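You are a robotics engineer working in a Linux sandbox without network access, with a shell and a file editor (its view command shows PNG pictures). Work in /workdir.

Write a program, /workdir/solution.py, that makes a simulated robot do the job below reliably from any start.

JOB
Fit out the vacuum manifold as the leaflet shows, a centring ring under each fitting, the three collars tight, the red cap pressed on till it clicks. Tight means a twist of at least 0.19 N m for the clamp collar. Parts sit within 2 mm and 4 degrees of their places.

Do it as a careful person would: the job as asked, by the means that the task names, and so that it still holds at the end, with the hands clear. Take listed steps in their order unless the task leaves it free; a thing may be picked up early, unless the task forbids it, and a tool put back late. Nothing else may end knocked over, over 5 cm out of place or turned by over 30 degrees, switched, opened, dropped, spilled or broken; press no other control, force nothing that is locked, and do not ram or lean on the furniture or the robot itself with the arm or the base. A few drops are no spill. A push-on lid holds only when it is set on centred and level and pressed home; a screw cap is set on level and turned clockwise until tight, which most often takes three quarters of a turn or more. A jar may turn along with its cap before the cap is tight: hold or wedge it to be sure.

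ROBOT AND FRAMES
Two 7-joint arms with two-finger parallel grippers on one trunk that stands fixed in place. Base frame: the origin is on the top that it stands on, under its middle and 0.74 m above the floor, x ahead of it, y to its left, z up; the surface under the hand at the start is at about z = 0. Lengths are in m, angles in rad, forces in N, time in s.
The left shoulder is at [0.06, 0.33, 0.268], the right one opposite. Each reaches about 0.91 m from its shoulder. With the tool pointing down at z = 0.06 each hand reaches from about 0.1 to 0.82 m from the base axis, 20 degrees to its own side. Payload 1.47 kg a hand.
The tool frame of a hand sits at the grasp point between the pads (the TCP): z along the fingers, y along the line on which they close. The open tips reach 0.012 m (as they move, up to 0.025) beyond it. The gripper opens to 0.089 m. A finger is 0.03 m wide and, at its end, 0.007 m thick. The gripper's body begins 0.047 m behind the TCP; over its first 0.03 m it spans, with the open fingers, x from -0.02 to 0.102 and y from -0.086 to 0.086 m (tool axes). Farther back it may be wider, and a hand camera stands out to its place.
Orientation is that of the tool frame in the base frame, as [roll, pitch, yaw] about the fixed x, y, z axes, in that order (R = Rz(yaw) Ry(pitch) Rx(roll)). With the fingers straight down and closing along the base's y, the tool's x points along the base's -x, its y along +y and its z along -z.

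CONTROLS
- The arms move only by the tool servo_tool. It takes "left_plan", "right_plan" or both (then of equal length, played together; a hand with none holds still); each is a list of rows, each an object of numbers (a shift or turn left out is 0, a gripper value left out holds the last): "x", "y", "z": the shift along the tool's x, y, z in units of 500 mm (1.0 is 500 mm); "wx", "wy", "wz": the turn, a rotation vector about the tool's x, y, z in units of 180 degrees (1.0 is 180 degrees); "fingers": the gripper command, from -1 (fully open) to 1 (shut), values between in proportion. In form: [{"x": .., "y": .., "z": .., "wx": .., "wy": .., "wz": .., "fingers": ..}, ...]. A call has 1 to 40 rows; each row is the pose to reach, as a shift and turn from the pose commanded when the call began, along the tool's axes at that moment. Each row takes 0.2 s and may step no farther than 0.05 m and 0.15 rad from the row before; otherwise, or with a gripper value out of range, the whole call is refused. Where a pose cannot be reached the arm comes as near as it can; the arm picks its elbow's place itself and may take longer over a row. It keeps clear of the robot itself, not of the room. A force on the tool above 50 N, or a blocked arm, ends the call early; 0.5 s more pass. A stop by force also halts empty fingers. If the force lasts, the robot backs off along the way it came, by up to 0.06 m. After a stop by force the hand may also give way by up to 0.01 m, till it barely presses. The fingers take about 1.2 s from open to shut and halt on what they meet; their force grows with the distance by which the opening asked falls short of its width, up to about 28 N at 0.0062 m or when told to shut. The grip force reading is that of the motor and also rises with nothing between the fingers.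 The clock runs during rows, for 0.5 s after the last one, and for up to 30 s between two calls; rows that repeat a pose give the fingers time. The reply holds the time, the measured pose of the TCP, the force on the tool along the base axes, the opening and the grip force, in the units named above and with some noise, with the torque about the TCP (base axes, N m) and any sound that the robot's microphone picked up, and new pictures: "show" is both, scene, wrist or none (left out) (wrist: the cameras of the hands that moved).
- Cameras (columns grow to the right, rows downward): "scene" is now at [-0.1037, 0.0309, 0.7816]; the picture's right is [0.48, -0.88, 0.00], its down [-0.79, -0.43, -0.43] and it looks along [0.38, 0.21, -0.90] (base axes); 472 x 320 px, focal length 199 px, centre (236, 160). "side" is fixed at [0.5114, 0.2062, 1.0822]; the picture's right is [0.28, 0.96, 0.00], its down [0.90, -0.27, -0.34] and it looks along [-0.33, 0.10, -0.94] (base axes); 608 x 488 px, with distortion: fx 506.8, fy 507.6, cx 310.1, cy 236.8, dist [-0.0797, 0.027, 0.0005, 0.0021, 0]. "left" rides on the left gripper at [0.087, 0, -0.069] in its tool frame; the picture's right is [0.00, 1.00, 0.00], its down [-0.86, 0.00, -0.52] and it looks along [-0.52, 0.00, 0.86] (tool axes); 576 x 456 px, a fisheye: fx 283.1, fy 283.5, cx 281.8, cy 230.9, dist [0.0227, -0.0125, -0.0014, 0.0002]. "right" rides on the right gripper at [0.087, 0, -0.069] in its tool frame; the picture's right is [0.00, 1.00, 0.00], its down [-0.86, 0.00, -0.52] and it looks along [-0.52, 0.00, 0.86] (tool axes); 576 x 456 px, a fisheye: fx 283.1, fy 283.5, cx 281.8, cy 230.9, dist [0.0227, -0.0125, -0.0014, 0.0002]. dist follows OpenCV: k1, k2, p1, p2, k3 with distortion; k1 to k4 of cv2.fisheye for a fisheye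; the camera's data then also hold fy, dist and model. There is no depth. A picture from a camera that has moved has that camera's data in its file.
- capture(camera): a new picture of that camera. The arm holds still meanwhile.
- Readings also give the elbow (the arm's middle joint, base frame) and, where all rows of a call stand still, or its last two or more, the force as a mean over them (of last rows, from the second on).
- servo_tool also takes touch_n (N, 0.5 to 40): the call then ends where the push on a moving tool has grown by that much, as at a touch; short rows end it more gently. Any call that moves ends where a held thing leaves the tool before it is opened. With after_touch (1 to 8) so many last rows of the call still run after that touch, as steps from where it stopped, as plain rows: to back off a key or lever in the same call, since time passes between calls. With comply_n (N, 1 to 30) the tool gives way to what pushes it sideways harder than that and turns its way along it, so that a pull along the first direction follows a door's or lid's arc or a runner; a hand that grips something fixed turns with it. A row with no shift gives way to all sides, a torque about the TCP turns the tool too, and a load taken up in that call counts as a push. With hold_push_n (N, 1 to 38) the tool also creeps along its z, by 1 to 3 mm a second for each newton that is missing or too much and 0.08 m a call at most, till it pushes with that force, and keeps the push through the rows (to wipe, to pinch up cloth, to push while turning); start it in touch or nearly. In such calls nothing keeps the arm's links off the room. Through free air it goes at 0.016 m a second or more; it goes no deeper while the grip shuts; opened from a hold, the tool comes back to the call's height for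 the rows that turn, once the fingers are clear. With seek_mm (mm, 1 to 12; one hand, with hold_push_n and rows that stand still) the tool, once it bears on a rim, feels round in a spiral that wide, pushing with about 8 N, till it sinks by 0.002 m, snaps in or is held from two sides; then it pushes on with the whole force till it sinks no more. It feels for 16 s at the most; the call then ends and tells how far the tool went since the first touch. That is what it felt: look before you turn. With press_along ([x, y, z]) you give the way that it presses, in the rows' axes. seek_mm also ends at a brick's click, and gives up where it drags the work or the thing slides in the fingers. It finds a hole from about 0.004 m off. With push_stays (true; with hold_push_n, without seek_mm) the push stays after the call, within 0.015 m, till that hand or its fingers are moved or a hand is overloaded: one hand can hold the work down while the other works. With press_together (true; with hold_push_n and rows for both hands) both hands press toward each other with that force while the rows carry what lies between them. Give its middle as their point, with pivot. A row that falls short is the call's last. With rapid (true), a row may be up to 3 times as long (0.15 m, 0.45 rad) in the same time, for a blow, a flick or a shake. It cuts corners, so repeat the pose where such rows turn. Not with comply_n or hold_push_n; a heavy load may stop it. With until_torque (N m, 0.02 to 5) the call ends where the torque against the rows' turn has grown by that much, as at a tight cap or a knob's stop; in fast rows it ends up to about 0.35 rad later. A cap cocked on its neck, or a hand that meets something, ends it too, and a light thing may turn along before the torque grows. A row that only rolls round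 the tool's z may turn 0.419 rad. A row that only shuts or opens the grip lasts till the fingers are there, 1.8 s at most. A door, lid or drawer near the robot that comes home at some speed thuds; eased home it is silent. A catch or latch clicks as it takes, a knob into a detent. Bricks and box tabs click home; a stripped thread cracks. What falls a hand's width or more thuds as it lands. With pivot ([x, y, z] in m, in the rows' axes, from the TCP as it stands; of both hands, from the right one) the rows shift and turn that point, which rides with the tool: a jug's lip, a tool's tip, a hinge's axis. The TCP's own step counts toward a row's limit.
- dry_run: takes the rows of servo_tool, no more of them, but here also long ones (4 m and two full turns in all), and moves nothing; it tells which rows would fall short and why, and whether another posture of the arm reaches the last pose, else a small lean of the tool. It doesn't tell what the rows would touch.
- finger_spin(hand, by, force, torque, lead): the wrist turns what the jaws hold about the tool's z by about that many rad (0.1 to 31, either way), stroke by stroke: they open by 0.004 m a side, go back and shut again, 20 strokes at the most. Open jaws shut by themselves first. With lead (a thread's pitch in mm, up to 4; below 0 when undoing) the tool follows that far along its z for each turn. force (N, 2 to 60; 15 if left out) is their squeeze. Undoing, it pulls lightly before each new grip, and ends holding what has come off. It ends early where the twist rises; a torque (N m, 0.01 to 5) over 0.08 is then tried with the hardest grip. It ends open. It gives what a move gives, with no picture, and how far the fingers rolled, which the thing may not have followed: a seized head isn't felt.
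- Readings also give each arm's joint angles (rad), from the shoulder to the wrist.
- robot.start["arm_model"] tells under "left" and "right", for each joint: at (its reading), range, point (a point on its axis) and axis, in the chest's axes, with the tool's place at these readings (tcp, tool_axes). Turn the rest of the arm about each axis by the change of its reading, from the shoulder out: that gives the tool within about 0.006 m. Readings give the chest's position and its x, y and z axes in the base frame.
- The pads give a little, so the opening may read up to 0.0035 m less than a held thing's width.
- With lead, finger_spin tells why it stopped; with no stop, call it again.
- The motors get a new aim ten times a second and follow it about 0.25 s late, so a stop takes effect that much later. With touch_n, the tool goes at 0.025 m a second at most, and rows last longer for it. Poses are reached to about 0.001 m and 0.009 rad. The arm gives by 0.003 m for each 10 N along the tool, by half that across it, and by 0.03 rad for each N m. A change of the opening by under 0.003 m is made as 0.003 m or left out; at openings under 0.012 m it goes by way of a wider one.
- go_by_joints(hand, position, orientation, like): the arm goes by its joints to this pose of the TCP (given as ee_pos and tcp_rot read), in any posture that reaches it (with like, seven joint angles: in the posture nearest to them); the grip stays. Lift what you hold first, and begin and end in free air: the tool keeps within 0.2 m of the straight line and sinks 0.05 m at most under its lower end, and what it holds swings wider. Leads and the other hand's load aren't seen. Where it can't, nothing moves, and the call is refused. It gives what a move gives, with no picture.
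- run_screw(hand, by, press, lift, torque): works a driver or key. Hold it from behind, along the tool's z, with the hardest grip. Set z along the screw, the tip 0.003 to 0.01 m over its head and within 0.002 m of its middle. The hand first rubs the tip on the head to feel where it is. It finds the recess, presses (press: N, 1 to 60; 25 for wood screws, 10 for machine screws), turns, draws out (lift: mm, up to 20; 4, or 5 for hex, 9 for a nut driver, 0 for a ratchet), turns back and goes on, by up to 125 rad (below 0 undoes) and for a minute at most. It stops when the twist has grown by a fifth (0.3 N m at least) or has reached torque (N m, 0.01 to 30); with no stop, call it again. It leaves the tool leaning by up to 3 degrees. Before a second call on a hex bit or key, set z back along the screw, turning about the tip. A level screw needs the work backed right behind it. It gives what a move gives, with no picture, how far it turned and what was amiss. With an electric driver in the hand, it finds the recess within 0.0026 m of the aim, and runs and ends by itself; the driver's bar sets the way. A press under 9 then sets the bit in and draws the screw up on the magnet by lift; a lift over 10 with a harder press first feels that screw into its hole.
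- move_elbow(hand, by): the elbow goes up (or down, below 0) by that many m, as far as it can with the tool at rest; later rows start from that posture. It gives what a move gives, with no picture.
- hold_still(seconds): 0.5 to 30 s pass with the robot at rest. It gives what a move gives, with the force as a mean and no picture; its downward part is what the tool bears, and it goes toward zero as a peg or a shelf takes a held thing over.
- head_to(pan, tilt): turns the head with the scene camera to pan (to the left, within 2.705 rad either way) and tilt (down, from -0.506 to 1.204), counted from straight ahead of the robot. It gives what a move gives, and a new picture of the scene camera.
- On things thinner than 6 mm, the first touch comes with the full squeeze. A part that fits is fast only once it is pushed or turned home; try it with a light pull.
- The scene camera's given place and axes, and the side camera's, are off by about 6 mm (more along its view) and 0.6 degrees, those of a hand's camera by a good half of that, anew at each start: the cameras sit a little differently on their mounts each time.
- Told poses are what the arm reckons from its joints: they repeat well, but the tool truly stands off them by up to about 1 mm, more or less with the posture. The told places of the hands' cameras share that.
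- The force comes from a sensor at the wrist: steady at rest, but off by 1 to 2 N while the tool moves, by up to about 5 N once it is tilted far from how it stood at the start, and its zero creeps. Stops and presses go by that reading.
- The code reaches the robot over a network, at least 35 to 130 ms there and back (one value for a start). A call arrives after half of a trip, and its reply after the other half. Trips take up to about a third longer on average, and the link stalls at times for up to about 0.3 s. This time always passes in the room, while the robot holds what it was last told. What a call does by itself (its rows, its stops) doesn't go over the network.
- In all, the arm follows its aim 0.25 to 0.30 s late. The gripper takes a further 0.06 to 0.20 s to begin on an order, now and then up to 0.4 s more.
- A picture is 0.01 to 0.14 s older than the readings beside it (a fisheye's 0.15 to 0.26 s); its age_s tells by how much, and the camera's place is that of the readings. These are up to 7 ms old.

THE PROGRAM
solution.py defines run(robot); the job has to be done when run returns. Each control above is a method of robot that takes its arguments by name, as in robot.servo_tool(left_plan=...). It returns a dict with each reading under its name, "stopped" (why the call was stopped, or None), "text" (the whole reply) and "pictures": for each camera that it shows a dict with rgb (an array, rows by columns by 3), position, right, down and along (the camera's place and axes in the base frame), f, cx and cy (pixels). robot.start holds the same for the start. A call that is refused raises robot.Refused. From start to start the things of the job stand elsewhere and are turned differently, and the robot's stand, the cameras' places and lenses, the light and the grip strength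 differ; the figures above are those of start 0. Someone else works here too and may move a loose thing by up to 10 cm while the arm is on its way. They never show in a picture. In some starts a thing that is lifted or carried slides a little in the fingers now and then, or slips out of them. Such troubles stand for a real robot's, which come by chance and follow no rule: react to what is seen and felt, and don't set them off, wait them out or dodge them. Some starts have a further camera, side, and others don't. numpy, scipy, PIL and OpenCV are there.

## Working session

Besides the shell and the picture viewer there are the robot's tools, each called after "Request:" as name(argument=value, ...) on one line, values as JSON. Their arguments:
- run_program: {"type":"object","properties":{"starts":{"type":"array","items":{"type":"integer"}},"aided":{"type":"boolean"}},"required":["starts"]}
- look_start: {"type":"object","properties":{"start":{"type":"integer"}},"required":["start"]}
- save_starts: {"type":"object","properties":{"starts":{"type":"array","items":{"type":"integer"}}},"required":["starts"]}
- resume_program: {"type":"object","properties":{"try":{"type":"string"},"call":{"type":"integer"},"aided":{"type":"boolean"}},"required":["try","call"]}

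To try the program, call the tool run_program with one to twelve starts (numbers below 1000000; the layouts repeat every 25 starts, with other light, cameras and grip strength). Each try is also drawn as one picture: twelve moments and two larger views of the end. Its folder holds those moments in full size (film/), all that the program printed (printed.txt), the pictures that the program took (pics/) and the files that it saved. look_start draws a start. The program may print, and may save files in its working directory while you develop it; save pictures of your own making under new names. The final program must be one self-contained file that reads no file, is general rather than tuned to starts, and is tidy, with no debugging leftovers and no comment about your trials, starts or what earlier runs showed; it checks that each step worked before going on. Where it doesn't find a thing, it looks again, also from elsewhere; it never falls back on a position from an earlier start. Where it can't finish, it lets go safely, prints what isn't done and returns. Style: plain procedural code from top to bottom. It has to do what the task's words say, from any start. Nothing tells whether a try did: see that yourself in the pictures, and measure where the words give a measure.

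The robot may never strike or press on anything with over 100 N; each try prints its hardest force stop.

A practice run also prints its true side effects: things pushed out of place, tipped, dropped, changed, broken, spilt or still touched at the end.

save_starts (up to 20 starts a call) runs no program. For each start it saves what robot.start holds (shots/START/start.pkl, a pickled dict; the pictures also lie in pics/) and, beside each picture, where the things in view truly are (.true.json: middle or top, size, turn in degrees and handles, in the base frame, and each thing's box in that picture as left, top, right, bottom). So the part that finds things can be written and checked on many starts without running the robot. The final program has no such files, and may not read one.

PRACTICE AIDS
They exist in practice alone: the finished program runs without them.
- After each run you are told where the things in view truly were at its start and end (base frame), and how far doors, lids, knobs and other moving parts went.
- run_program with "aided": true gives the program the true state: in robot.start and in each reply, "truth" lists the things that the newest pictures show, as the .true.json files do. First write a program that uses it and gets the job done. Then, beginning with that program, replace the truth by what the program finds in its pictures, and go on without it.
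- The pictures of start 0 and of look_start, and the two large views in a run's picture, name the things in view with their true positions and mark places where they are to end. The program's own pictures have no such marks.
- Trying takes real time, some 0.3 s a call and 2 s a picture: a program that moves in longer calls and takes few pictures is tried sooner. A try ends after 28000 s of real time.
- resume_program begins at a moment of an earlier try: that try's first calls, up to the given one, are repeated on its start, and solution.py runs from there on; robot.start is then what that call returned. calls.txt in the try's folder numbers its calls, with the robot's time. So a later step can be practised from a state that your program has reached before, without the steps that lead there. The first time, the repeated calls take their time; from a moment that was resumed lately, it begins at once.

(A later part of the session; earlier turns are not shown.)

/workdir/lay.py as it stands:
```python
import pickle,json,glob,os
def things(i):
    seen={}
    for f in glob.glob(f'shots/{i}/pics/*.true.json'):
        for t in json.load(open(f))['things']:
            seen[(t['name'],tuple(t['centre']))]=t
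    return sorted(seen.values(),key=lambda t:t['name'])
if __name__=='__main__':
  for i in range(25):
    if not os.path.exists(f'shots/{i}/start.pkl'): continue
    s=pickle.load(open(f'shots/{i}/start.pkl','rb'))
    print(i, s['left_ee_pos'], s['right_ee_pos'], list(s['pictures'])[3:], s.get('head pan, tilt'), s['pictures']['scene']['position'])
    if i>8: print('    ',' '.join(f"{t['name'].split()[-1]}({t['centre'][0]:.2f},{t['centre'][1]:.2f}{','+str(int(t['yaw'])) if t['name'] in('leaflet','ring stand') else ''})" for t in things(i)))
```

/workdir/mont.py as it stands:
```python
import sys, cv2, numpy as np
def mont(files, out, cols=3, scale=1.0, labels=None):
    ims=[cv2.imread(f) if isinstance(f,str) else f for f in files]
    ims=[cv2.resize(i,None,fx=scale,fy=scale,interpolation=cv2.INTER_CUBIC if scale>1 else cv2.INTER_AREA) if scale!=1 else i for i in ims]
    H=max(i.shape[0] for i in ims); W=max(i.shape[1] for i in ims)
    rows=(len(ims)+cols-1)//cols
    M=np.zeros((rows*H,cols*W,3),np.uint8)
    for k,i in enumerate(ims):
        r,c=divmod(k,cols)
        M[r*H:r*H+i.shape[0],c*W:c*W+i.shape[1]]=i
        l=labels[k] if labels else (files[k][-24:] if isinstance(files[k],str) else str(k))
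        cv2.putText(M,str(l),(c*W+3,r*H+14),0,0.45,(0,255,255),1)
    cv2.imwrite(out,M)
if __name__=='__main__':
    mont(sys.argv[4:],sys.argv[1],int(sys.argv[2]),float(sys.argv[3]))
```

View /tmp/m.png

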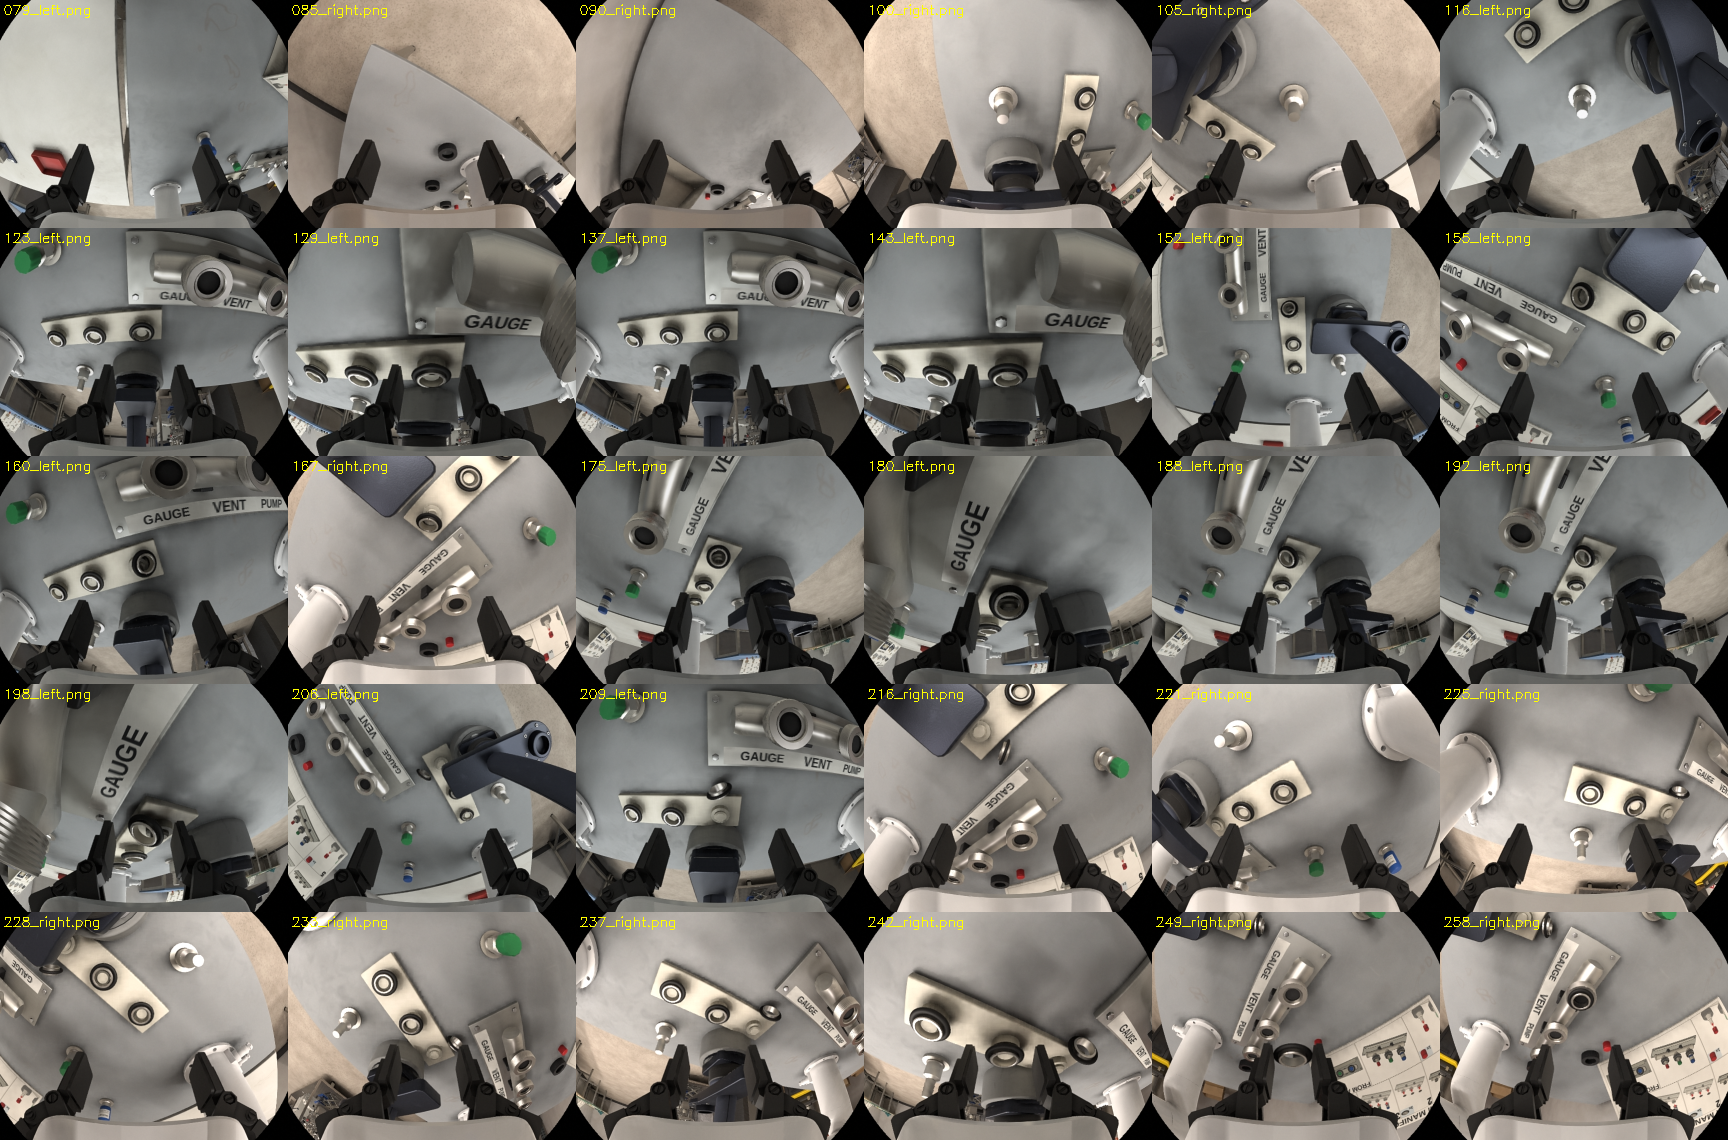

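View /tmp/m2.png

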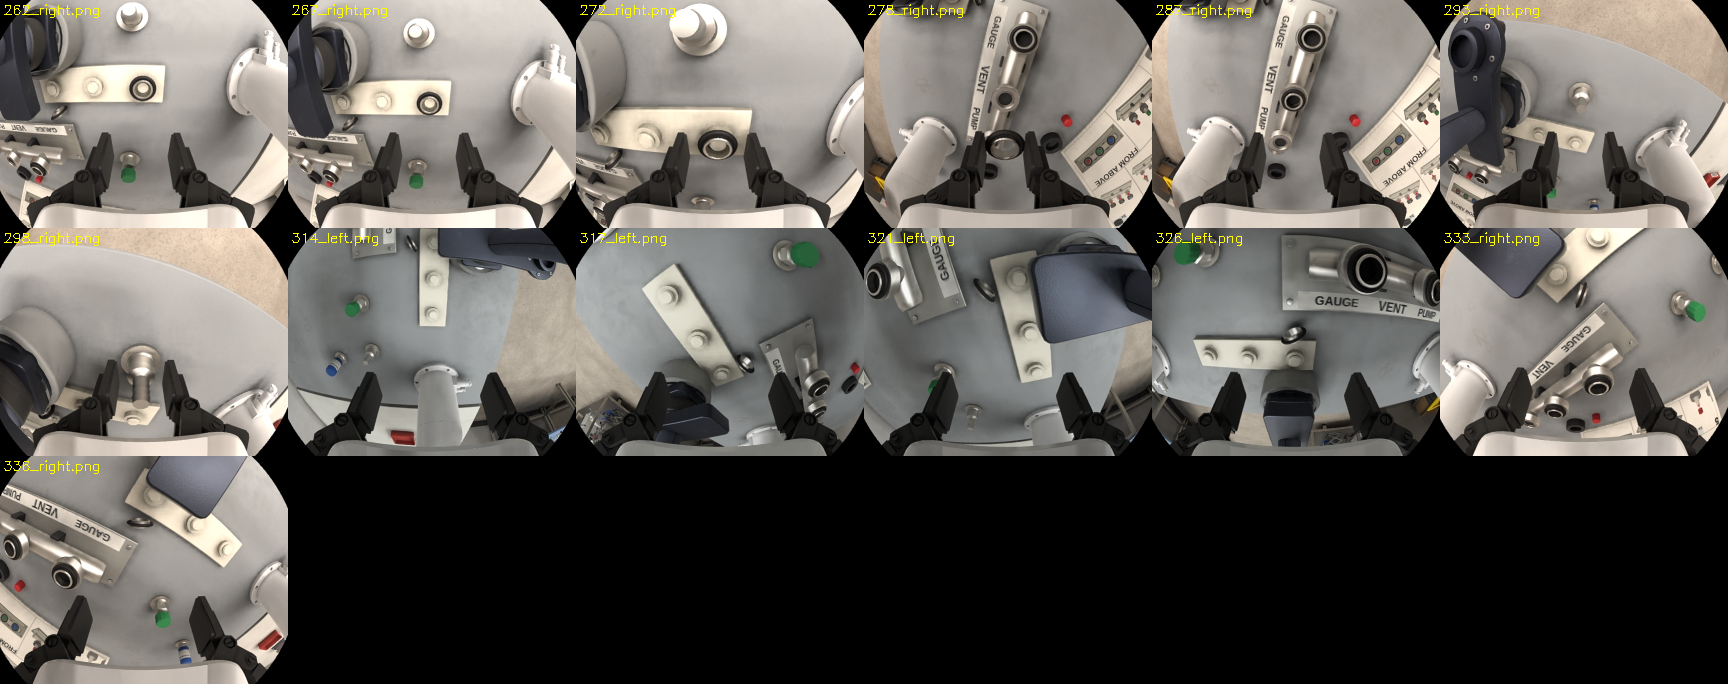

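```bash
cd /workdir && python3 - <<'E'
import glob,re,cv2
from mont import mont
fs=[f'runs/041_start310/pics/{n}_left.png' for n in (123,129,137,143,180,198)]
mont(fs,'/tmp/m.png',3,1.0,[f.split('/')[-1] for f in fs])
E
for n in 123 129 137 143 175 180 192 198; do cat runs/041_start310/pics/${n}_left.json | cut -c1-160; echo; done; sed -n 108,195p runs/041_start310/calls.txt | tr '\n' ';'; cat tv.py | head -40
```

```text
{"position": [0.2373, -0.0084, 0.174], "right": [-0.002, -1.0, 0.005], "down": [-0.7024, 0.005, 0.7118], "along": [-0.7118, -0.0021, -0.7024], "f": 283.1, "cx":

{"position": [0.2162, -0.0078, 0.0897], "right": [-0.0015, -1.0, 0.0028], "down": [-0.7015, 0.0031, 0.7126], "along": [-0.7126, -0.0009, -0.7015], "f": 283.1, "

{"position": [0.2372, -0.0075, 0.1737], "right": [-0.0036, -1.0, 0.0017], "down": [-0.7022, 0.0038, 0.712], "along": [-0.712, 0.0014, -0.7022], "f": 283.1, "cx"

{"position": [0.2147, -0.0049, 0.0908], "right": [-0.0041, -1.0, 0.0021], "down": [-0.7022, 0.0044, 0.712], "along": [-0.7119, 0.0016, -0.7022], "f": 283.1, "cx

{"position": [0.1696, -0.1509, 0.17], "right": [-0.907, -0.4212, -0.0003], "down": [-0.2664, 0.5731, 0.775], "along": [-0.3263, 0.703, -0.632], "f": 283.1, "cx"

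{"position": [0.1569, -0.1204, 0.0784], "right": [-0.9071, -0.4209, 0.0002], "down": [-0.2661, 0.5738, 0.7745], "along": [-0.3261, 0.7025, -0.6325], "f": 283.1,

{"position": [0.1811, -0.1445, 0.1693], "right": [-0.9067, -0.4217, -0.0025], "down": [-0.2667, 0.5685, 0.7783], "along": [-0.3268, 0.7063, -0.6279], "f": 283.1

{"position": [0.1668, -0.1145, 0.0778], "right": [-0.9066, -0.4218, -0.0026], "down": [-0.2668, 0.5686, 0.7781], "along": [-0.3267, 0.7062, -0.6281], "f": 283.1

108 166.4 s servo_tool;109 169.0 s servo_tool;110 171.2 s servo_tool;111 174.5 s go_by_joints;112 175.4 s servo_tool;113 176.4 s hold_still;114 176.5 s capture;115 177.8 s servo_tool;116 181.6 s servo_tool;117 183.2 s servo_tool;118 184.3 s hold_still;119 184.4 s capture;120 185.8 s servo_tool;121 187.0 s servo_tool;122 188.6 s servo_tool;123 190.6 s servo_tool;124 192.9 s go_by_joints;125 194.3 s servo_tool;126 195.4 s hold_still;127 195.5 s capture;128 200.5 s go_by_joints;129 201.6 s hold_still;130 201.7 s capture;131 204.7 s go_by_joints;132 206.4 s go_by_joints;133 207.5 s hold_still;134 207.6 s capture;135 213.2 s go_by_joints;136 215.0 s go_by_joints;137 217.7 s go_by_joints;138 219.6 s go_by_joints;139 220.7 s hold_still;140 220.7 s capture;141 223.9 s go_by_joints;142 225.8 s go_by_joints;143 228.1 s go_by_joints;144 229.7 s go_by_joints;145 232.1 s servo_tool;146 233.2 s hold_still;147 233.3 s capture;148 234.4 s servo_tool;149 238.8 s servo_tool;150 240.3 s servo_tool;151 241.3 s hold_still;152 241.4 s capture;153 243.1 s servo_tool;154 245.2 s servo_tool;155 247.6 s servo_tool;156 250.0 s go_by_joints;157 250.9 s servo_tool;158 251.9 s hold_still;159 252.0 s capture;160 253.9 s go_by_joints;161 254.7 s servo_tool;162 255.8 s hold_still;163 255.8 s capture;164 256.9 s servo_tool;165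 261.2 s servo_tool;166 262.8 s servo_tool;167 263.9 s hold_still;168 264.0 s capture;169 265.8 s servo_tool;170 267.9 s servo_tool;171 270.3 s servo_tool;172 272.4 s go_by_joints;173 273.8 s servo_tool;174 274.9 s hold_still;175 274.9 s capture;176 280.2 s go_by_joints;177 281.3 s hold_still;178 281.4 s capture;179 283.5 s go_by_joints;180 285.3 s go_by_joints;181 287.2 s go_by_joints;182 289.0 s go_by_joints;183 290.1 s hold_still;184 290.2 s capture;185 294.6 s go_by_joints;186 296.0 s go_by_joints;187 297.5 s go_by_joints;188 298.6 s hold_still;189 298.7 s capture;190 302.6 s go_by_joints;191 303.7 s hold_still;192 303.9 s capture;193 311.9 s go_by_joints;194 313.0 s hold_still;195 313.1 s capture;import numpy as np,cv2,json,pickle,os,glob,time
from lib import *
from lay import things
from mont import mont
np.set_printoptions(precision=4,suppress=True,linewidth=200)
def pic(path):
    d=json.load(open(path.replace('.png','.json')));d['rgb']=cv2.imread(path)[:,:,::-1].copy()
    if 'dist' in d:d['dist']=np.array(d['dist'])
    return d
def fakejob(state): return SimpleNamespace(state=state)
def overlay(view,rgb,items,centre,size=70,zoom=4):
    c=project(view,np.array(centre,float)).astype(int)
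    im=cv2.copyMakeBorder(rgb[:,:,::-1],400,400,400,400,0)[c[1]+400-size:c[1]+400+size,c[0]+400-size:c[0]+400+size]
    im=cv2.resize(im,None,fx=zoom,fy=zoom,interpolation=cv2.INTER_CUBIC)
    for kind,foot,axis in items:
        P,T=outline(kind,np.array(foot,float),np.array(axis,float),view.place);s=in_sight(view,P)
        for p,ok in zip((project(view,P)-c+size+.5)*zoom-.5,s):
            cv2.circle(im,(int(p[0]*16),int(p[1]*16)),12,(0,255,255) if ok else (255,0,255),-1,cv2.LINE_AA,4)
    return im
KIND={'centring ring':'ring','gauge head':'gauge','vent valve':'valve','hose nozzle':'nozzle','clamp collar':'collar','dust cap':'cap'}
def rec(f): return pickle.load(open(f,'rb'))
def viewof(r,error=None):
    v=as_view(r['picture'],r['error'] if error is None else error);v.depth=depth_map(v,*robot_balls(fakejob(r['state'])));return v
def jobof(r):
    job=SimpleNamespace(state=dict(r['state']),parts=[],parked={h:False for h in HANDS},grip={h:None for h in HANDS},manifold=r['manifold'],leaflet=r['leaflet'],stand=r['stand'],manifold_for=r['manifold_for'],mount_error=r['mounts'],shunned=[],dead_ends=[],margin=0.004,slack=0.016,graze=0.0,berth=0.015,rng=np.random.default_rng(0),trail={h:None for h in HANDS})
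    for k,f,a,p in r['parts']:
        q=Part(k);q.foot,q.axis,q.port=f,a,p;job.parts.append(q)
    return job
def V(run,n): return rec(glob.glob(f'runs/{run}')[0]+f'/v{n:03d}.pkl')
def truth(r,kind): return [(t['centre'],t['tilt'],t['yaw']) for t in r['truth'] if KIND.get(t['name'])==kind]
import lib; lib.note=lambda *a:print(*a)
```

View /tmp/m.png

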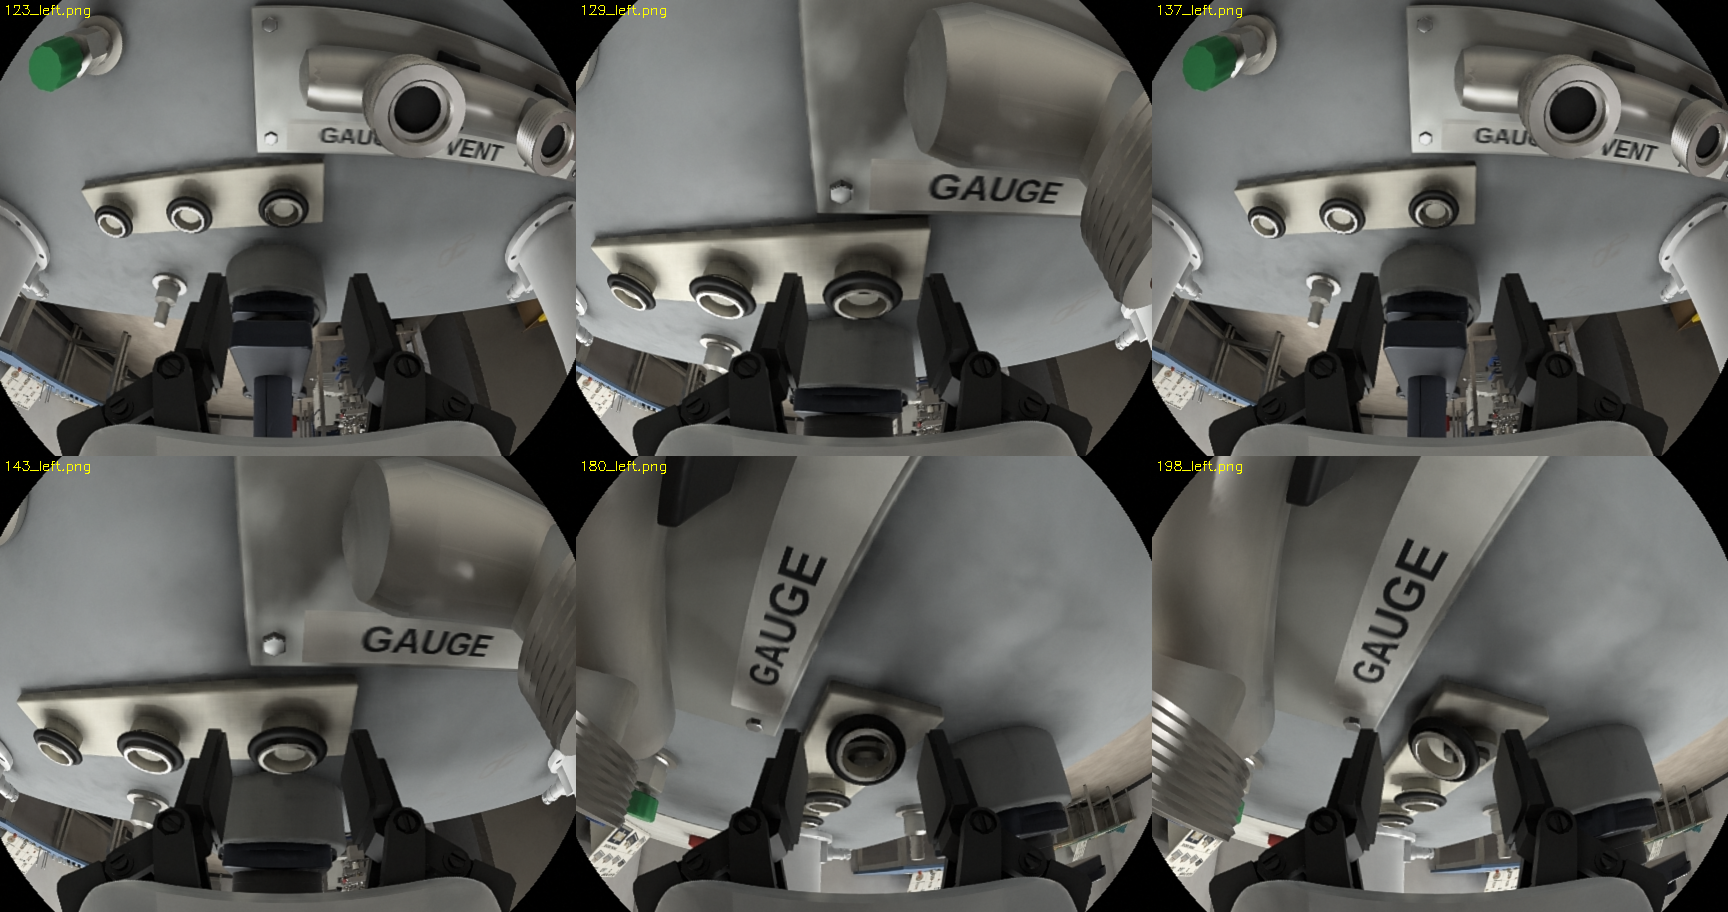

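```bash
cd /workdir && sed -n 92,112p runs/041_start310/calls.txt | tr '\n' ';'; cat > solution.py <<'E'
def run(robot):
    s = robot.start
    print(s["t"], s["stopped"], s["left_width"], s["left_force"], s["right_force"])
E
```

```text
92 141.7 s go_by_joints;93 143.7 s go_by_joints;94 145.2 s go_by_joints;95 146.3 s hold_still;96 146.3 s capture;97 150.6 s go_by_joints;98 152.8 s go_by_joints;99 154.4 s go_by_joints;100 155.8 s servo_tool;101 156.9 s hold_still;102 157.0 s capture;103 158.2 s servo_tool;104 162.0 s servo_tool;105 163.7 s servo_tool;106 164.7 s hold_still;107 164.8 s capture;108 166.4 s servo_tool;109 169.0 s servo_tool;110 171.2 s servo_tool;111 174.5 s go_by_joints;112 175.4 s servo_tool;
```

Request:
resume_program(try="041_start310", call=175)

```text
start 310: the program ran to its end; ended at 275 s after 0 calls; force stops 1, the hardest at 50 N; side effects: none; picture: runs/042_start310/film.png
truly, at the start (base frame, m): centring ring middle [0.096, 0.131, 0.021], turned -85.0 degrees; gauge head middle [0.333, 0.257, 0.035], turned -15.0 degrees; centring ring middle [0.102, 0.061, 0.021], turned -85.0 degrees; vent valve middle [0.23, 0.108, 0.028], turned 156.0 degrees; centring ring middle [0.108, -0.008, 0.021], turned -85.0 degrees; hose nozzle middle [-0.018, 0.119, 0.027], turned -96.0 degrees; clamp collar middle [0.351, -0.259, 0.011], turned 84.0 degrees; clamp collar middle [0.223, -0.41, 0.011], turned -175.0 degrees; clamp collar middle [0.045, -0.469, 0.011], turned -85.0 degrees; dust cap middle [0.357, -0.189, 0.012], turned 174.0 degrees; leaflet middle [0.55, -0.116, 0.133], turned -107.0 degrees
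truly, at the end (base frame, m): centring ring middle [0.077, 0.132, 0.021], turned -92.0 degrees; gauge head middle [0.333, 0.257, 0.035], turned -15.0 degrees; centring ring middle [0.073, 0.063, 0.021], turned -94.0 degrees; vent valve middle [0.23, 0.108, 0.028], turned 156.0 degrees; centring ring middle [0.115, -0.005, 0.017], turned -65.0 degrees; hose nozzle middle [-0.018, 0.119, 0.027], turned -96.0 degrees; clamp collar middle [0.351, -0.259, 0.011], turned 84.0 degrees; clamp collar middle [0.223, -0.41, 0.011], turned -175.0 degrees; clamp collar middle [0.045, -0.469, 0.011], turned -85.0 degrees; dust cap middle [0.357, -0.189, 0.012], turned 174.0 degrees; ring stand middle [0.075, 0.063, 0.011], turned -91.0 degrees
274.9 None 0.0888 [-0.1, -0.1, 0.0] [-0.1, 0.0, 0.3]
```

Request:
resume_program(try="041_start310", call=108)

```text
start 310: the program ran to its end; ended at 166 s after 0 calls; force stops 0; side effects: gm ring2 is still touched; picture: runs/043_start310/film.png
truly, at the start (base frame, m): centring ring middle [0.096, 0.131, 0.021], turned -85.0 degrees; gauge head middle [0.333, 0.257, 0.035], turned -15.0 degrees; centring ring middle [0.102, 0.061, 0.021], turned -85.0 degrees; vent valve middle [0.23, 0.108, 0.028], turned 156.0 degrees; centring ring middle [0.108, -0.008, 0.021], turned -85.0 degrees; hose nozzle middle [-0.018, 0.119, 0.027], turned -96.0 degrees; clamp collar middle [0.351, -0.259, 0.011], turned 84.0 degrees; clamp collar middle [0.223, -0.41, 0.011], turned -175.0 degrees; clamp collar middle [0.045, -0.469, 0.011], turned -85.0 degrees; dust cap middle [0.357, -0.189, 0.012], turned 174.0 degrees; leaflet middle [0.55, -0.116, 0.133], turned -107.0 degrees
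truly, at the end (base frame, m): centring ring middle [0.096, 0.131, 0.021], turned -85.0 degrees; gauge head middle [0.333, 0.257, 0.035], turned -15.0 degrees; centring ring middle [0.102, 0.061, 0.021], turned -85.0 degrees; vent valve middle [0.23, 0.108, 0.028], turned 156.0 degrees; centring ring middle [0.108, -0.008, 0.023], turned -83.0 degrees; hose nozzle middle [-0.018, 0.119, 0.027], turned -96.0 degrees; clamp collar middle [0.351, -0.259, 0.011], turned 84.0 degrees; clamp collar middle [0.223, -0.41, 0.011], turned -175.0 degrees; clamp collar middle [0.045, -0.469, 0.011], turned -85.0 degrees; dust cap middle [0.357, -0.189, 0.012], turned 174.0 degrees; ring stand middle [0.102, 0.061, 0.011], turned -85.0 degrees; leaflet middle [0.55, -0.116, 0.133], turned -107.0 degrees
166.4 None 0.0289 [1.0, 0.3, 10.3] [0.2, -0.1, 0.3]
```

Request:
resume_program(try="041_start310", call=153)

```text
start 310: the program ran to its end; ended at 243 s after 0 calls; force stops 1, the hardest at 50 N; side effects: gm ring2 is still touched; picture: runs/044_start310/film.png
truly, at the start (base frame, m): centring ring middle [0.096, 0.131, 0.021], turned -85.0 degrees; gauge head middle [0.333, 0.257, 0.035], turned -15.0 degrees; centring ring middle [0.102, 0.061, 0.021], turned -85.0 degrees; vent valve middle [0.23, 0.108, 0.028], turned 156.0 degrees; centring ring middle [0.108, -0.008, 0.021], turned -85.0 degrees; hose nozzle middle [-0.018, 0.119, 0.027], turned -96.0 degrees; clamp collar middle [0.351, -0.259, 0.011], turned 84.0 degrees; clamp collar middle [0.223, -0.41, 0.011], turned -175.0 degrees; clamp collar middle [0.045, -0.469, 0.011], turned -85.0 degrees; dust cap middle [0.357, -0.189, 0.012], turned 174.0 degrees; leaflet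 middle [0.55, -0.116, 0.133], turned -107.0 degrees
truly, at the end (base frame, m): centring ring middle [0.094, 0.131, 0.021], turned -87.0 degrees; gauge head middle [0.333, 0.257, 0.035], turned -15.0 degrees; centring ring middle [0.098, 0.061, 0.021], turned -87.0 degrees; vent valve middle [0.23, 0.108, 0.028], turned 156.0 degrees; centring ring middle [0.116, -0.013, 0.021], turned -78.0 degrees; hose nozzle middle [-0.018, 0.119, 0.027], turned -96.0 degrees; clamp collar middle [0.351, -0.259, 0.011], turned 84.0 degrees; clamp collar middle [0.223, -0.41, 0.011], turned -175.0 degrees; clamp collar middle [0.045, -0.469, 0.011], turned -85.0 degrees; dust cap middle [0.357, -0.189, 0.012], turned 174.0 degrees; ring stand middle [0.098, 0.061, 0.011], turned -87.0 degrees; leaflet middle [0.55, -0.116, 0.133], turned -107.0 degrees
243.1 None 0.0159 [2.4, 0.4, 10.2] [-0.1, -0.2, 0.5]
```

Request:
resume_program(try="041_start310", call=120)

```text
start 310: the program ran to its end; ended at 186 s after 0 calls; force stops 0; side effects: gm ring2 is still touched; picture: runs/045_start310/film.png
truly, at the start (base frame, m): centring ring middle [0.096, 0.131, 0.021], turned -85.0 degrees; gauge head middle [0.333, 0.257, 0.035], turned -15.0 degrees; centring ring middle [0.102, 0.061, 0.021], turned -85.0 degrees; vent valve middle [0.23, 0.108, 0.028], turned 156.0 degrees; centring ring middle [0.108, -0.008, 0.021], turned -85.0 degrees; hose nozzle middle [-0.018, 0.119, 0.027], turned -96.0 degrees; clamp collar middle [0.351, -0.259, 0.011], turned 84.0 degrees; clamp collar middle [0.223, -0.41, 0.011], turned -175.0 degrees; clamp collar middle [0.045, -0.469, 0.011], turned -85.0 degrees; dust cap middle [0.357, -0.189, 0.012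], turned 174.0 degrees; leaflet middle [0.55, -0.116, 0.133], turned -107.0 degrees
truly, at the end (base frame, m): centring ring middle [0.095, 0.132, 0.021], turned -86.0 degrees; gauge head middle [0.333, 0.257, 0.035], turned -15.0 degrees; centring ring middle [0.101, 0.063, 0.021], turned -86.0 degrees; vent valve middle [0.23, 0.108, 0.028], turned 156.0 degrees; centring ring middle [0.107, -0.008, 0.021], turned -100.0 degrees; hose nozzle middle [-0.018, 0.119, 0.027], turned -96.0 degrees; clamp collar middle [0.351, -0.259, 0.011], turned 84.0 degrees; clamp collar middle [0.223, -0.41, 0.011], turned -175.0 degrees; clamp collar middle [0.045, -0.469, 0.011], turned -85.0 degrees; dust cap middle [0.357, -0.189, 0.012], turned 174.0 degrees; ring stand middle [0.101, 0.063, 0.011], turned -86.0 degrees; leaflet middle [0.55, -0.116, 0.133], turned -107.0 degrees
185.8 None 0.034 [0.2, 1.3, 6.8] [0.2, 0.0, 0.4]
```

```bash
cd /workdir && grep -H "Setback" runs/0[2-4]*/printed.txt | sed 's/.*Setback: //' | cut -c1-70 | sort | uniq -c | sort -rn | head -30; grep -l "did not get the ring" runs/*/printed.txt; grep -n "def tip_reach" -A8 src/a_kin.py
```

```text
    161 dropped on purpose.
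     39 no hand gets at the ring.
     38 not found: ring.
     25 not found: collar.
     19 the left arm stopped (left hand): the held thing left the tool; the co
     16 the ring slipped out of the fingers.
     16 the ring could not be pushed out of its corner.
     15 the nozzle is not between the fingers.
     15 no hand gets at the gauge.
     13 the fingers did not get the gauge.
     13 port 1 does not look as it should.
     13 not found: nozzle.
     12 the collar slipped out of the fingers.
     12 no hand gets at the collar.
     11 the fingers met something on their way to the collar.
     10 the gauge is not between the fingers.
      8 the gauge slipped out of the fingers.
      8 no free way for the left arm.
      7 not found: valve.
      7 no hand gets at the nozzle.
      6 the valve is not between the fingers.
      6 the right arm stopped (right hand): the held thing left the tool; the 
      6 the fingers met something on their way to the valve.
      6 the fingers did not get the ring.
      5 the fingers did not get the cap.
      4 the valve slipped out of the fingers.
      4 the nozzle slipped out of the fingers.
      3 the ring is not between the fingers.
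      3 the collar is not between the fingers.
      3 the cap is not between the fingers.
runs/021_start18/printed.txt
runs/022_start22/printed.txt
runs/027_start62/printed.txt
runs/041_start310/printed.txt
94:def tip_reach(width):
95-    """How far the finger tips reach beyond the TCP at this opening."""
96-    return np.sqrt(0.055 ** 2 - (width / 2 - 0.0089) ** 2) - 0.030
97-
98-
99-def frames(hand, joints):
100-    """Place and axes of the seven joints and of the tool."""
101-    angles = np.asarray(joints, float) * SIGN[hand]
102-    place = np.broadcast_to(SHOULDER[hand], angles.shape[:-1] + (3,))
```

Request:
resume_program(try="041_start310", call=123)

```text
start 310: the program ran to its end; ended at 191 s after 0 calls; force stops 1, the hardest at 50 N; side effects: none; picture: runs/046_start310/film.png
truly, at the start (base frame, m): centring ring middle [0.096, 0.131, 0.021], turned -85.0 degrees; gauge head middle [0.333, 0.257, 0.035], turned -15.0 degrees; centring ring middle [0.102, 0.061, 0.021], turned -85.0 degrees; vent valve middle [0.23, 0.108, 0.028], turned 156.0 degrees; centring ring middle [0.108, -0.008, 0.021], turned -85.0 degrees; hose nozzle middle [-0.018, 0.119, 0.027], turned -96.0 degrees; clamp collar middle [0.351, -0.259, 0.011], turned 84.0 degrees; clamp collar middle [0.223, -0.41, 0.011], turned -175.0 degrees; clamp collar middle [0.045, -0.469, 0.011], turned -85.0 degrees; dust cap middle [0.357, -0.189, 0.012], turned 174.0 degrees; leaflet middle [0.55, -0.116, 0.133], turned -107.0 degrees
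truly, at the end (base frame, m): centring ring middle [0.094, 0.13, 0.021], turned -86.0 degrees; gauge head middle [0.333, 0.257, 0.035], turned -15.0 degrees; centring ring middle [0.099, 0.061, 0.021], turned -86.0 degrees; vent valve middle [0.23, 0.108, 0.028], turned 156.0 degrees; centring ring middle [0.108, -0.019, 0.02], turned -97.0 degrees; hose nozzle middle [-0.018, 0.119, 0.027], turned -96.0 degrees; clamp collar middle [0.351, -0.259, 0.011], turned 84.0 degrees; clamp collar middle [0.223, -0.41, 0.011], turned -175.0 degrees; clamp collar middle [0.045, -0.469, 0.011], turned -85.0 degrees; dust cap middle [0.357, -0.189, 0.012], turned 174.0 degrees; ring stand middle [0.099, 0.061, 0.011], turned -86.0 degrees; leaflet middle [0.55, -0.116, 0.133], turned -107.0 degrees
190.6 None 0.0507 [0.0, -0.2, -0.1] [0.2, -0.2, 0.3]
```

Request:
resume_program(try="041_start310", call=147)

```text
start 310: the program ran to its end; ended at 233 s after 0 calls; force stops 1, the hardest at 50 N; side effects: none; picture: runs/047_start310/film.png
truly, at the start (base frame, m): centring ring middle [0.096, 0.131, 0.021], turned -85.0 degrees; gauge head middle [0.333, 0.257, 0.035], turned -15.0 degrees; centring ring middle [0.102, 0.061, 0.021], turned -85.0 degrees; vent valve middle [0.23, 0.108, 0.028], turned 156.0 degrees; centring ring middle [0.108, -0.008, 0.021], turned -85.0 degrees; hose nozzle middle [-0.018, 0.119, 0.027], turned -96.0 degrees; clamp collar middle [0.351, -0.259, 0.011], turned 84.0 degrees; clamp collar middle [0.223, -0.41, 0.011], turned -175.0 degrees; clamp collar middle [0.045, -0.469, 0.011], turned -85.0 degrees; dust cap middle [0.357, -0.189, 0.012], turned 174.0 degrees; leaflet middle [0.55, -0.116,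 0.133], turned -107.0 degrees
truly, at the end (base frame, m): centring ring middle [0.094, 0.13, 0.021], turned -86.0 degrees; gauge head middle [0.333, 0.257, 0.035], turned -15.0 degrees; centring ring middle [0.099, 0.061, 0.021], turned -86.0 degrees; vent valve middle [0.23, 0.108, 0.028], turned 156.0 degrees; centring ring middle [0.108, -0.019, 0.02], turned -97.0 degrees; hose nozzle middle [-0.018, 0.119, 0.027], turned -96.0 degrees; clamp collar middle [0.351, -0.259, 0.011], turned 84.0 degrees; clamp collar middle [0.223, -0.41, 0.011], turned -175.0 degrees; clamp collar middle [0.045, -0.469, 0.011], turned -85.0 degrees; dust cap middle [0.357, -0.189, 0.012], turned 174.0 degrees; ring stand middle [0.099, 0.061, 0.011], turned -86.0 degrees; leaflet middle [0.55, -0.116, 0.133], turned -107.0 degrees
233.3 None 0.0507 [-0.3, 0.2, 0.2] [0.0, -0.1, 0.3]
```

```bash
cd /workdir && cat solution.py && ls runs | tail -8 && ls final_0*
```

```text
def run(robot):
    s = robot.start
    print(s["t"], s["stopped"], s["left_width"], s["left_force"], s["right_force"])
041_start322
041_start323
042_start310
043_start310
044_start310
045_start310
046_start310
047_start310
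final_023.py
final_028.py
final_031.py
final_036.py
final_041.py
```

Request:
resume_program(try="041_start310", call=121)

```text
start 310: the program ran to its end; ended at 187 s after 0 calls; force stops 1, the hardest at 50 N; side effects: gm ring2 is still touched; picture: runs/048_start310/film.png
truly, at the start (base frame, m): centring ring middle [0.096, 0.131, 0.021], turned -85.0 degrees; gauge head middle [0.333, 0.257, 0.035], turned -15.0 degrees; centring ring middle [0.102, 0.061, 0.021], turned -85.0 degrees; vent valve middle [0.23, 0.108, 0.028], turned 156.0 degrees; centring ring middle [0.108, -0.008, 0.021], turned -85.0 degrees; hose nozzle middle [-0.018, 0.119, 0.027], turned -96.0 degrees; clamp collar middle [0.351, -0.259, 0.011], turned 84.0 degrees; clamp collar middle [0.223, -0.41, 0.011], turned -175.0 degrees; clamp collar middle [0.045, -0.469, 0.011], turned -85.0 degrees; dust cap middle [0.357, -0.189, 0.012], turned 174.0 degrees; leaflet middle [0.55, -0.116, 0.133], turned -107.0 degrees
truly, at the end (base frame, m): centring ring middle [0.095, 0.13, 0.021], turned -86.0 degrees; gauge head middle [0.333, 0.257, 0.035], turned -15.0 degrees; centring ring middle [0.1, 0.06, 0.021], turned -86.0 degrees; vent valve middle [0.23, 0.108, 0.028], turned 156.0 degrees; centring ring middle [0.108, -0.02, 0.023], turned -92.0 degrees; hose nozzle middle [-0.018, 0.119, 0.027], turned -96.0 degrees; clamp collar middle [0.351, -0.259, 0.011], turned 84.0 degrees; clamp collar middle [0.223, -0.41, 0.011], turned -175.0 degrees; clamp collar middle [0.045, -0.469, 0.011], turned -85.0 degrees; dust cap middle [0.357, -0.189, 0.012], turned 174.0 degrees; ring stand middle [0.099, 0.06, 0.011], turned -86.0 degrees; leaflet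 middle [0.55, -0.116, 0.133], turned -107.0 degrees
187.0 stopped in row 2 (left hand): the force on the tool passed its limit at 50 N (the readings are from after the stop); the commanded pose is now the measured one 0.0 [0.2, -0.7, 2.9] [0.3, -0.1, 0.3]
```

Request:
resume_program(try="041_start310", call=122)

```text
start 310: the program ran to its end; ended at 189 s after 0 calls; force stops 1, the hardest at 50 N; side effects: none; picture: runs/049_start310/film.png
truly, at the start (base frame, m): centring ring middle [0.096, 0.131, 0.021], turned -85.0 degrees; gauge head middle [0.333, 0.257, 0.035], turned -15.0 degrees; centring ring middle [0.102, 0.061, 0.021], turned -85.0 degrees; vent valve middle [0.23, 0.108, 0.028], turned 156.0 degrees; centring ring middle [0.108, -0.008, 0.021], turned -85.0 degrees; hose nozzle middle [-0.018, 0.119, 0.027], turned -96.0 degrees; clamp collar middle [0.351, -0.259, 0.011], turned 84.0 degrees; clamp collar middle [0.223, -0.41, 0.011], turned -175.0 degrees; clamp collar middle [0.045, -0.469, 0.011], turned -85.0 degrees; dust cap middle [0.357, -0.189, 0.012], turned 174.0 degrees; leaflet middle [0.55, -0.116, 0.133], turned -107.0 degrees
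truly, at the end (base frame, m): centring ring middle [0.094, 0.13, 0.021], turned -86.0 degrees; gauge head middle [0.333, 0.257, 0.035], turned -15.0 degrees; centring ring middle [0.099, 0.061, 0.021], turned -86.0 degrees; vent valve middle [0.23, 0.108, 0.028], turned 156.0 degrees; centring ring middle [0.108, -0.019, 0.02], turned -97.0 degrees; hose nozzle middle [-0.018, 0.119, 0.027], turned -96.0 degrees; clamp collar middle [0.351, -0.259, 0.011], turned 84.0 degrees; clamp collar middle [0.223, -0.41, 0.011], turned -175.0 degrees; clamp collar middle [0.045, -0.469, 0.011], turned -85.0 degrees; dust cap middle [0.357, -0.189, 0.012], turned 174.0 degrees; ring stand middle [0.099, 0.061, 0.011], turned -86.0 degrees; leaflet middle [0.55, -0.116, 0.133], turned -107.0 degrees
188.6 None 0.0507 [0.0, -0.3, -0.1] [0.2, -0.1, 0.3]
```

```bash
cd /workdir && cat > solution.py <<'E'
def run(robot):
    print("\n".join(l[:400] for l in robot.start["text"].splitlines() if not l.startswith(("right_", "chest", "head"))))
E
```

```text
(no output)
```

Request:
resume_program(try="041_start310", call=117)

```text
start 310: the program ran to its end; ended at 183 s after 0 calls; force stops 0; side effects: none; picture: runs/050_start310/film.png
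truly, at the start (base frame, m): centring ring middle [0.096, 0.131, 0.021], turned -85.0 degrees; gauge head middle [0.333, 0.257, 0.035], turned -15.0 degrees; centring ring middle [0.102, 0.061, 0.021], turned -85.0 degrees; vent valve middle [0.23, 0.108, 0.028], turned 156.0 degrees; centring ring middle [0.108, -0.008, 0.021], turned -85.0 degrees; hose nozzle middle [-0.018, 0.119, 0.027], turned -96.0 degrees; clamp collar middle [0.351, -0.259, 0.011], turned 84.0 degrees; clamp collar middle [0.223, -0.41, 0.011], turned -175.0 degrees; clamp collar middle [0.045, -0.469, 0.011], turned -85.0 degrees; dust cap middle [0.357, -0.189, 0.012], turned 174.0 degrees; leaflet middle [0.55, -0.116, 0.133], turned -107.0 degrees
truly, at the end (base frame, m): centring ring middle [0.095, 0.132, 0.021], turned -86.0 degrees; gauge head middle [0.333, 0.257, 0.035], turned -15.0 degrees; centring ring middle [0.101, 0.063, 0.021], turned -86.0 degrees; vent valve middle [0.23, 0.108, 0.028], turned 156.0 degrees; centring ring middle [0.107, -0.005, 0.021], turned -98.0 degrees; hose nozzle middle [-0.018, 0.119, 0.027], turned -96.0 degrees; clamp collar middle [0.351, -0.259, 0.011], turned 84.0 degrees; clamp collar middle [0.223, -0.41, 0.011], turned -175.0 degrees; clamp collar middle [0.045, -0.469, 0.011], turned -85.0 degrees; dust cap middle [0.357, -0.189, 0.012], turned 174.0 degrees; ring stand middle [0.101, 0.063, 0.011], turned -86.0 degrees; leaflet middle [0.55, -0.116, 0.133], turned -107.0 degrees
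t: 183.2
left_ee_pos: [0.1132, -0.0047, 0.0445]
left_tcp_rot: [3.14, 0.25, -0.005]
left_force: [0.1, 0.0, 0.0]
left_ft_torque: [-0.01, 0.02, -0.02]
left_width: 0.0507
left_finger_force: 0.1
left_joint angles: [-0.122, 0.016, 1.438, 2.653, 0.412, 0.59, 0.955]
left_elbow: [0.0779, 0.2801, 0.561]
left joints allow a turn about the tool's z of: [5.061, -2.618]
```

Request:
resume_program(try="041_start310", call=105)

```text
start 310: the program ran to its end; ended at 164 s after 0 calls; force stops 0; side effects: none; picture: runs/051_start310/film.png
truly, at the start (base frame, m): centring ring middle [0.096, 0.131, 0.021], turned -85.0 degrees; gauge head middle [0.333, 0.257, 0.035], turned -15.0 degrees; centring ring middle [0.102, 0.061, 0.021], turned -85.0 degrees; vent valve middle [0.23, 0.108, 0.028], turned 156.0 degrees; centring ring middle [0.108, -0.008, 0.021], turned -85.0 degrees; hose nozzle middle [-0.018, 0.119, 0.027], turned -96.0 degrees; clamp collar middle [0.351, -0.259, 0.011], turned 84.0 degrees; clamp collar middle [0.223, -0.41, 0.011], turned -175.0 degrees; clamp collar middle [0.045, -0.469, 0.011], turned -85.0 degrees; dust cap middle [0.357, -0.189, 0.012], turned 174.0 degrees; leaflet middle [0.55, -0.116, 0.133], turned -107.0 degrees
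truly, at the end (base frame, m): centring ring middle [0.096, 0.131, 0.021], turned -85.0 degrees; gauge head middle [0.333, 0.257, 0.035], turned -15.0 degrees; centring ring middle [0.102, 0.061, 0.021], turned -85.0 degrees; vent valve middle [0.23, 0.108, 0.028], turned 156.0 degrees; centring ring middle [0.108, -0.008, 0.021], turned -85.0 degrees; hose nozzle middle [-0.018, 0.119, 0.027], turned -96.0 degrees; clamp collar middle [0.351, -0.259, 0.011], turned 84.0 degrees; clamp collar middle [0.223, -0.41, 0.011], turned -175.0 degrees; clamp collar middle [0.045, -0.469, 0.011], turned -85.0 degrees; dust cap middle [0.357, -0.189, 0.012], turned 174.0 degrees; ring stand middle [0.102, 0.061, 0.011], turned -85.0 degrees; leaflet middle [0.55, -0.116, 0.133], turned -107.0 degrees
t: 163.7
left_ee_pos: [0.1146, -0.0079, 0.0438]
left_tcp_rot: [3.14, 0.25, -0.002]
left_force: [0.2, -0.1, 0.1]
left_ft_torque: [0.01, 0.03, -0.02]
left_width: 0.0507
left_finger_force: 0.1
left_joint angles: [1.447, 0.014, -0.129, 2.639, 0.443, 0.597, 0.932]
left_elbow: [0.0739, 0.2751, 0.56]
left joints allow a turn about the tool's z of: [3.84, -2.094]
```

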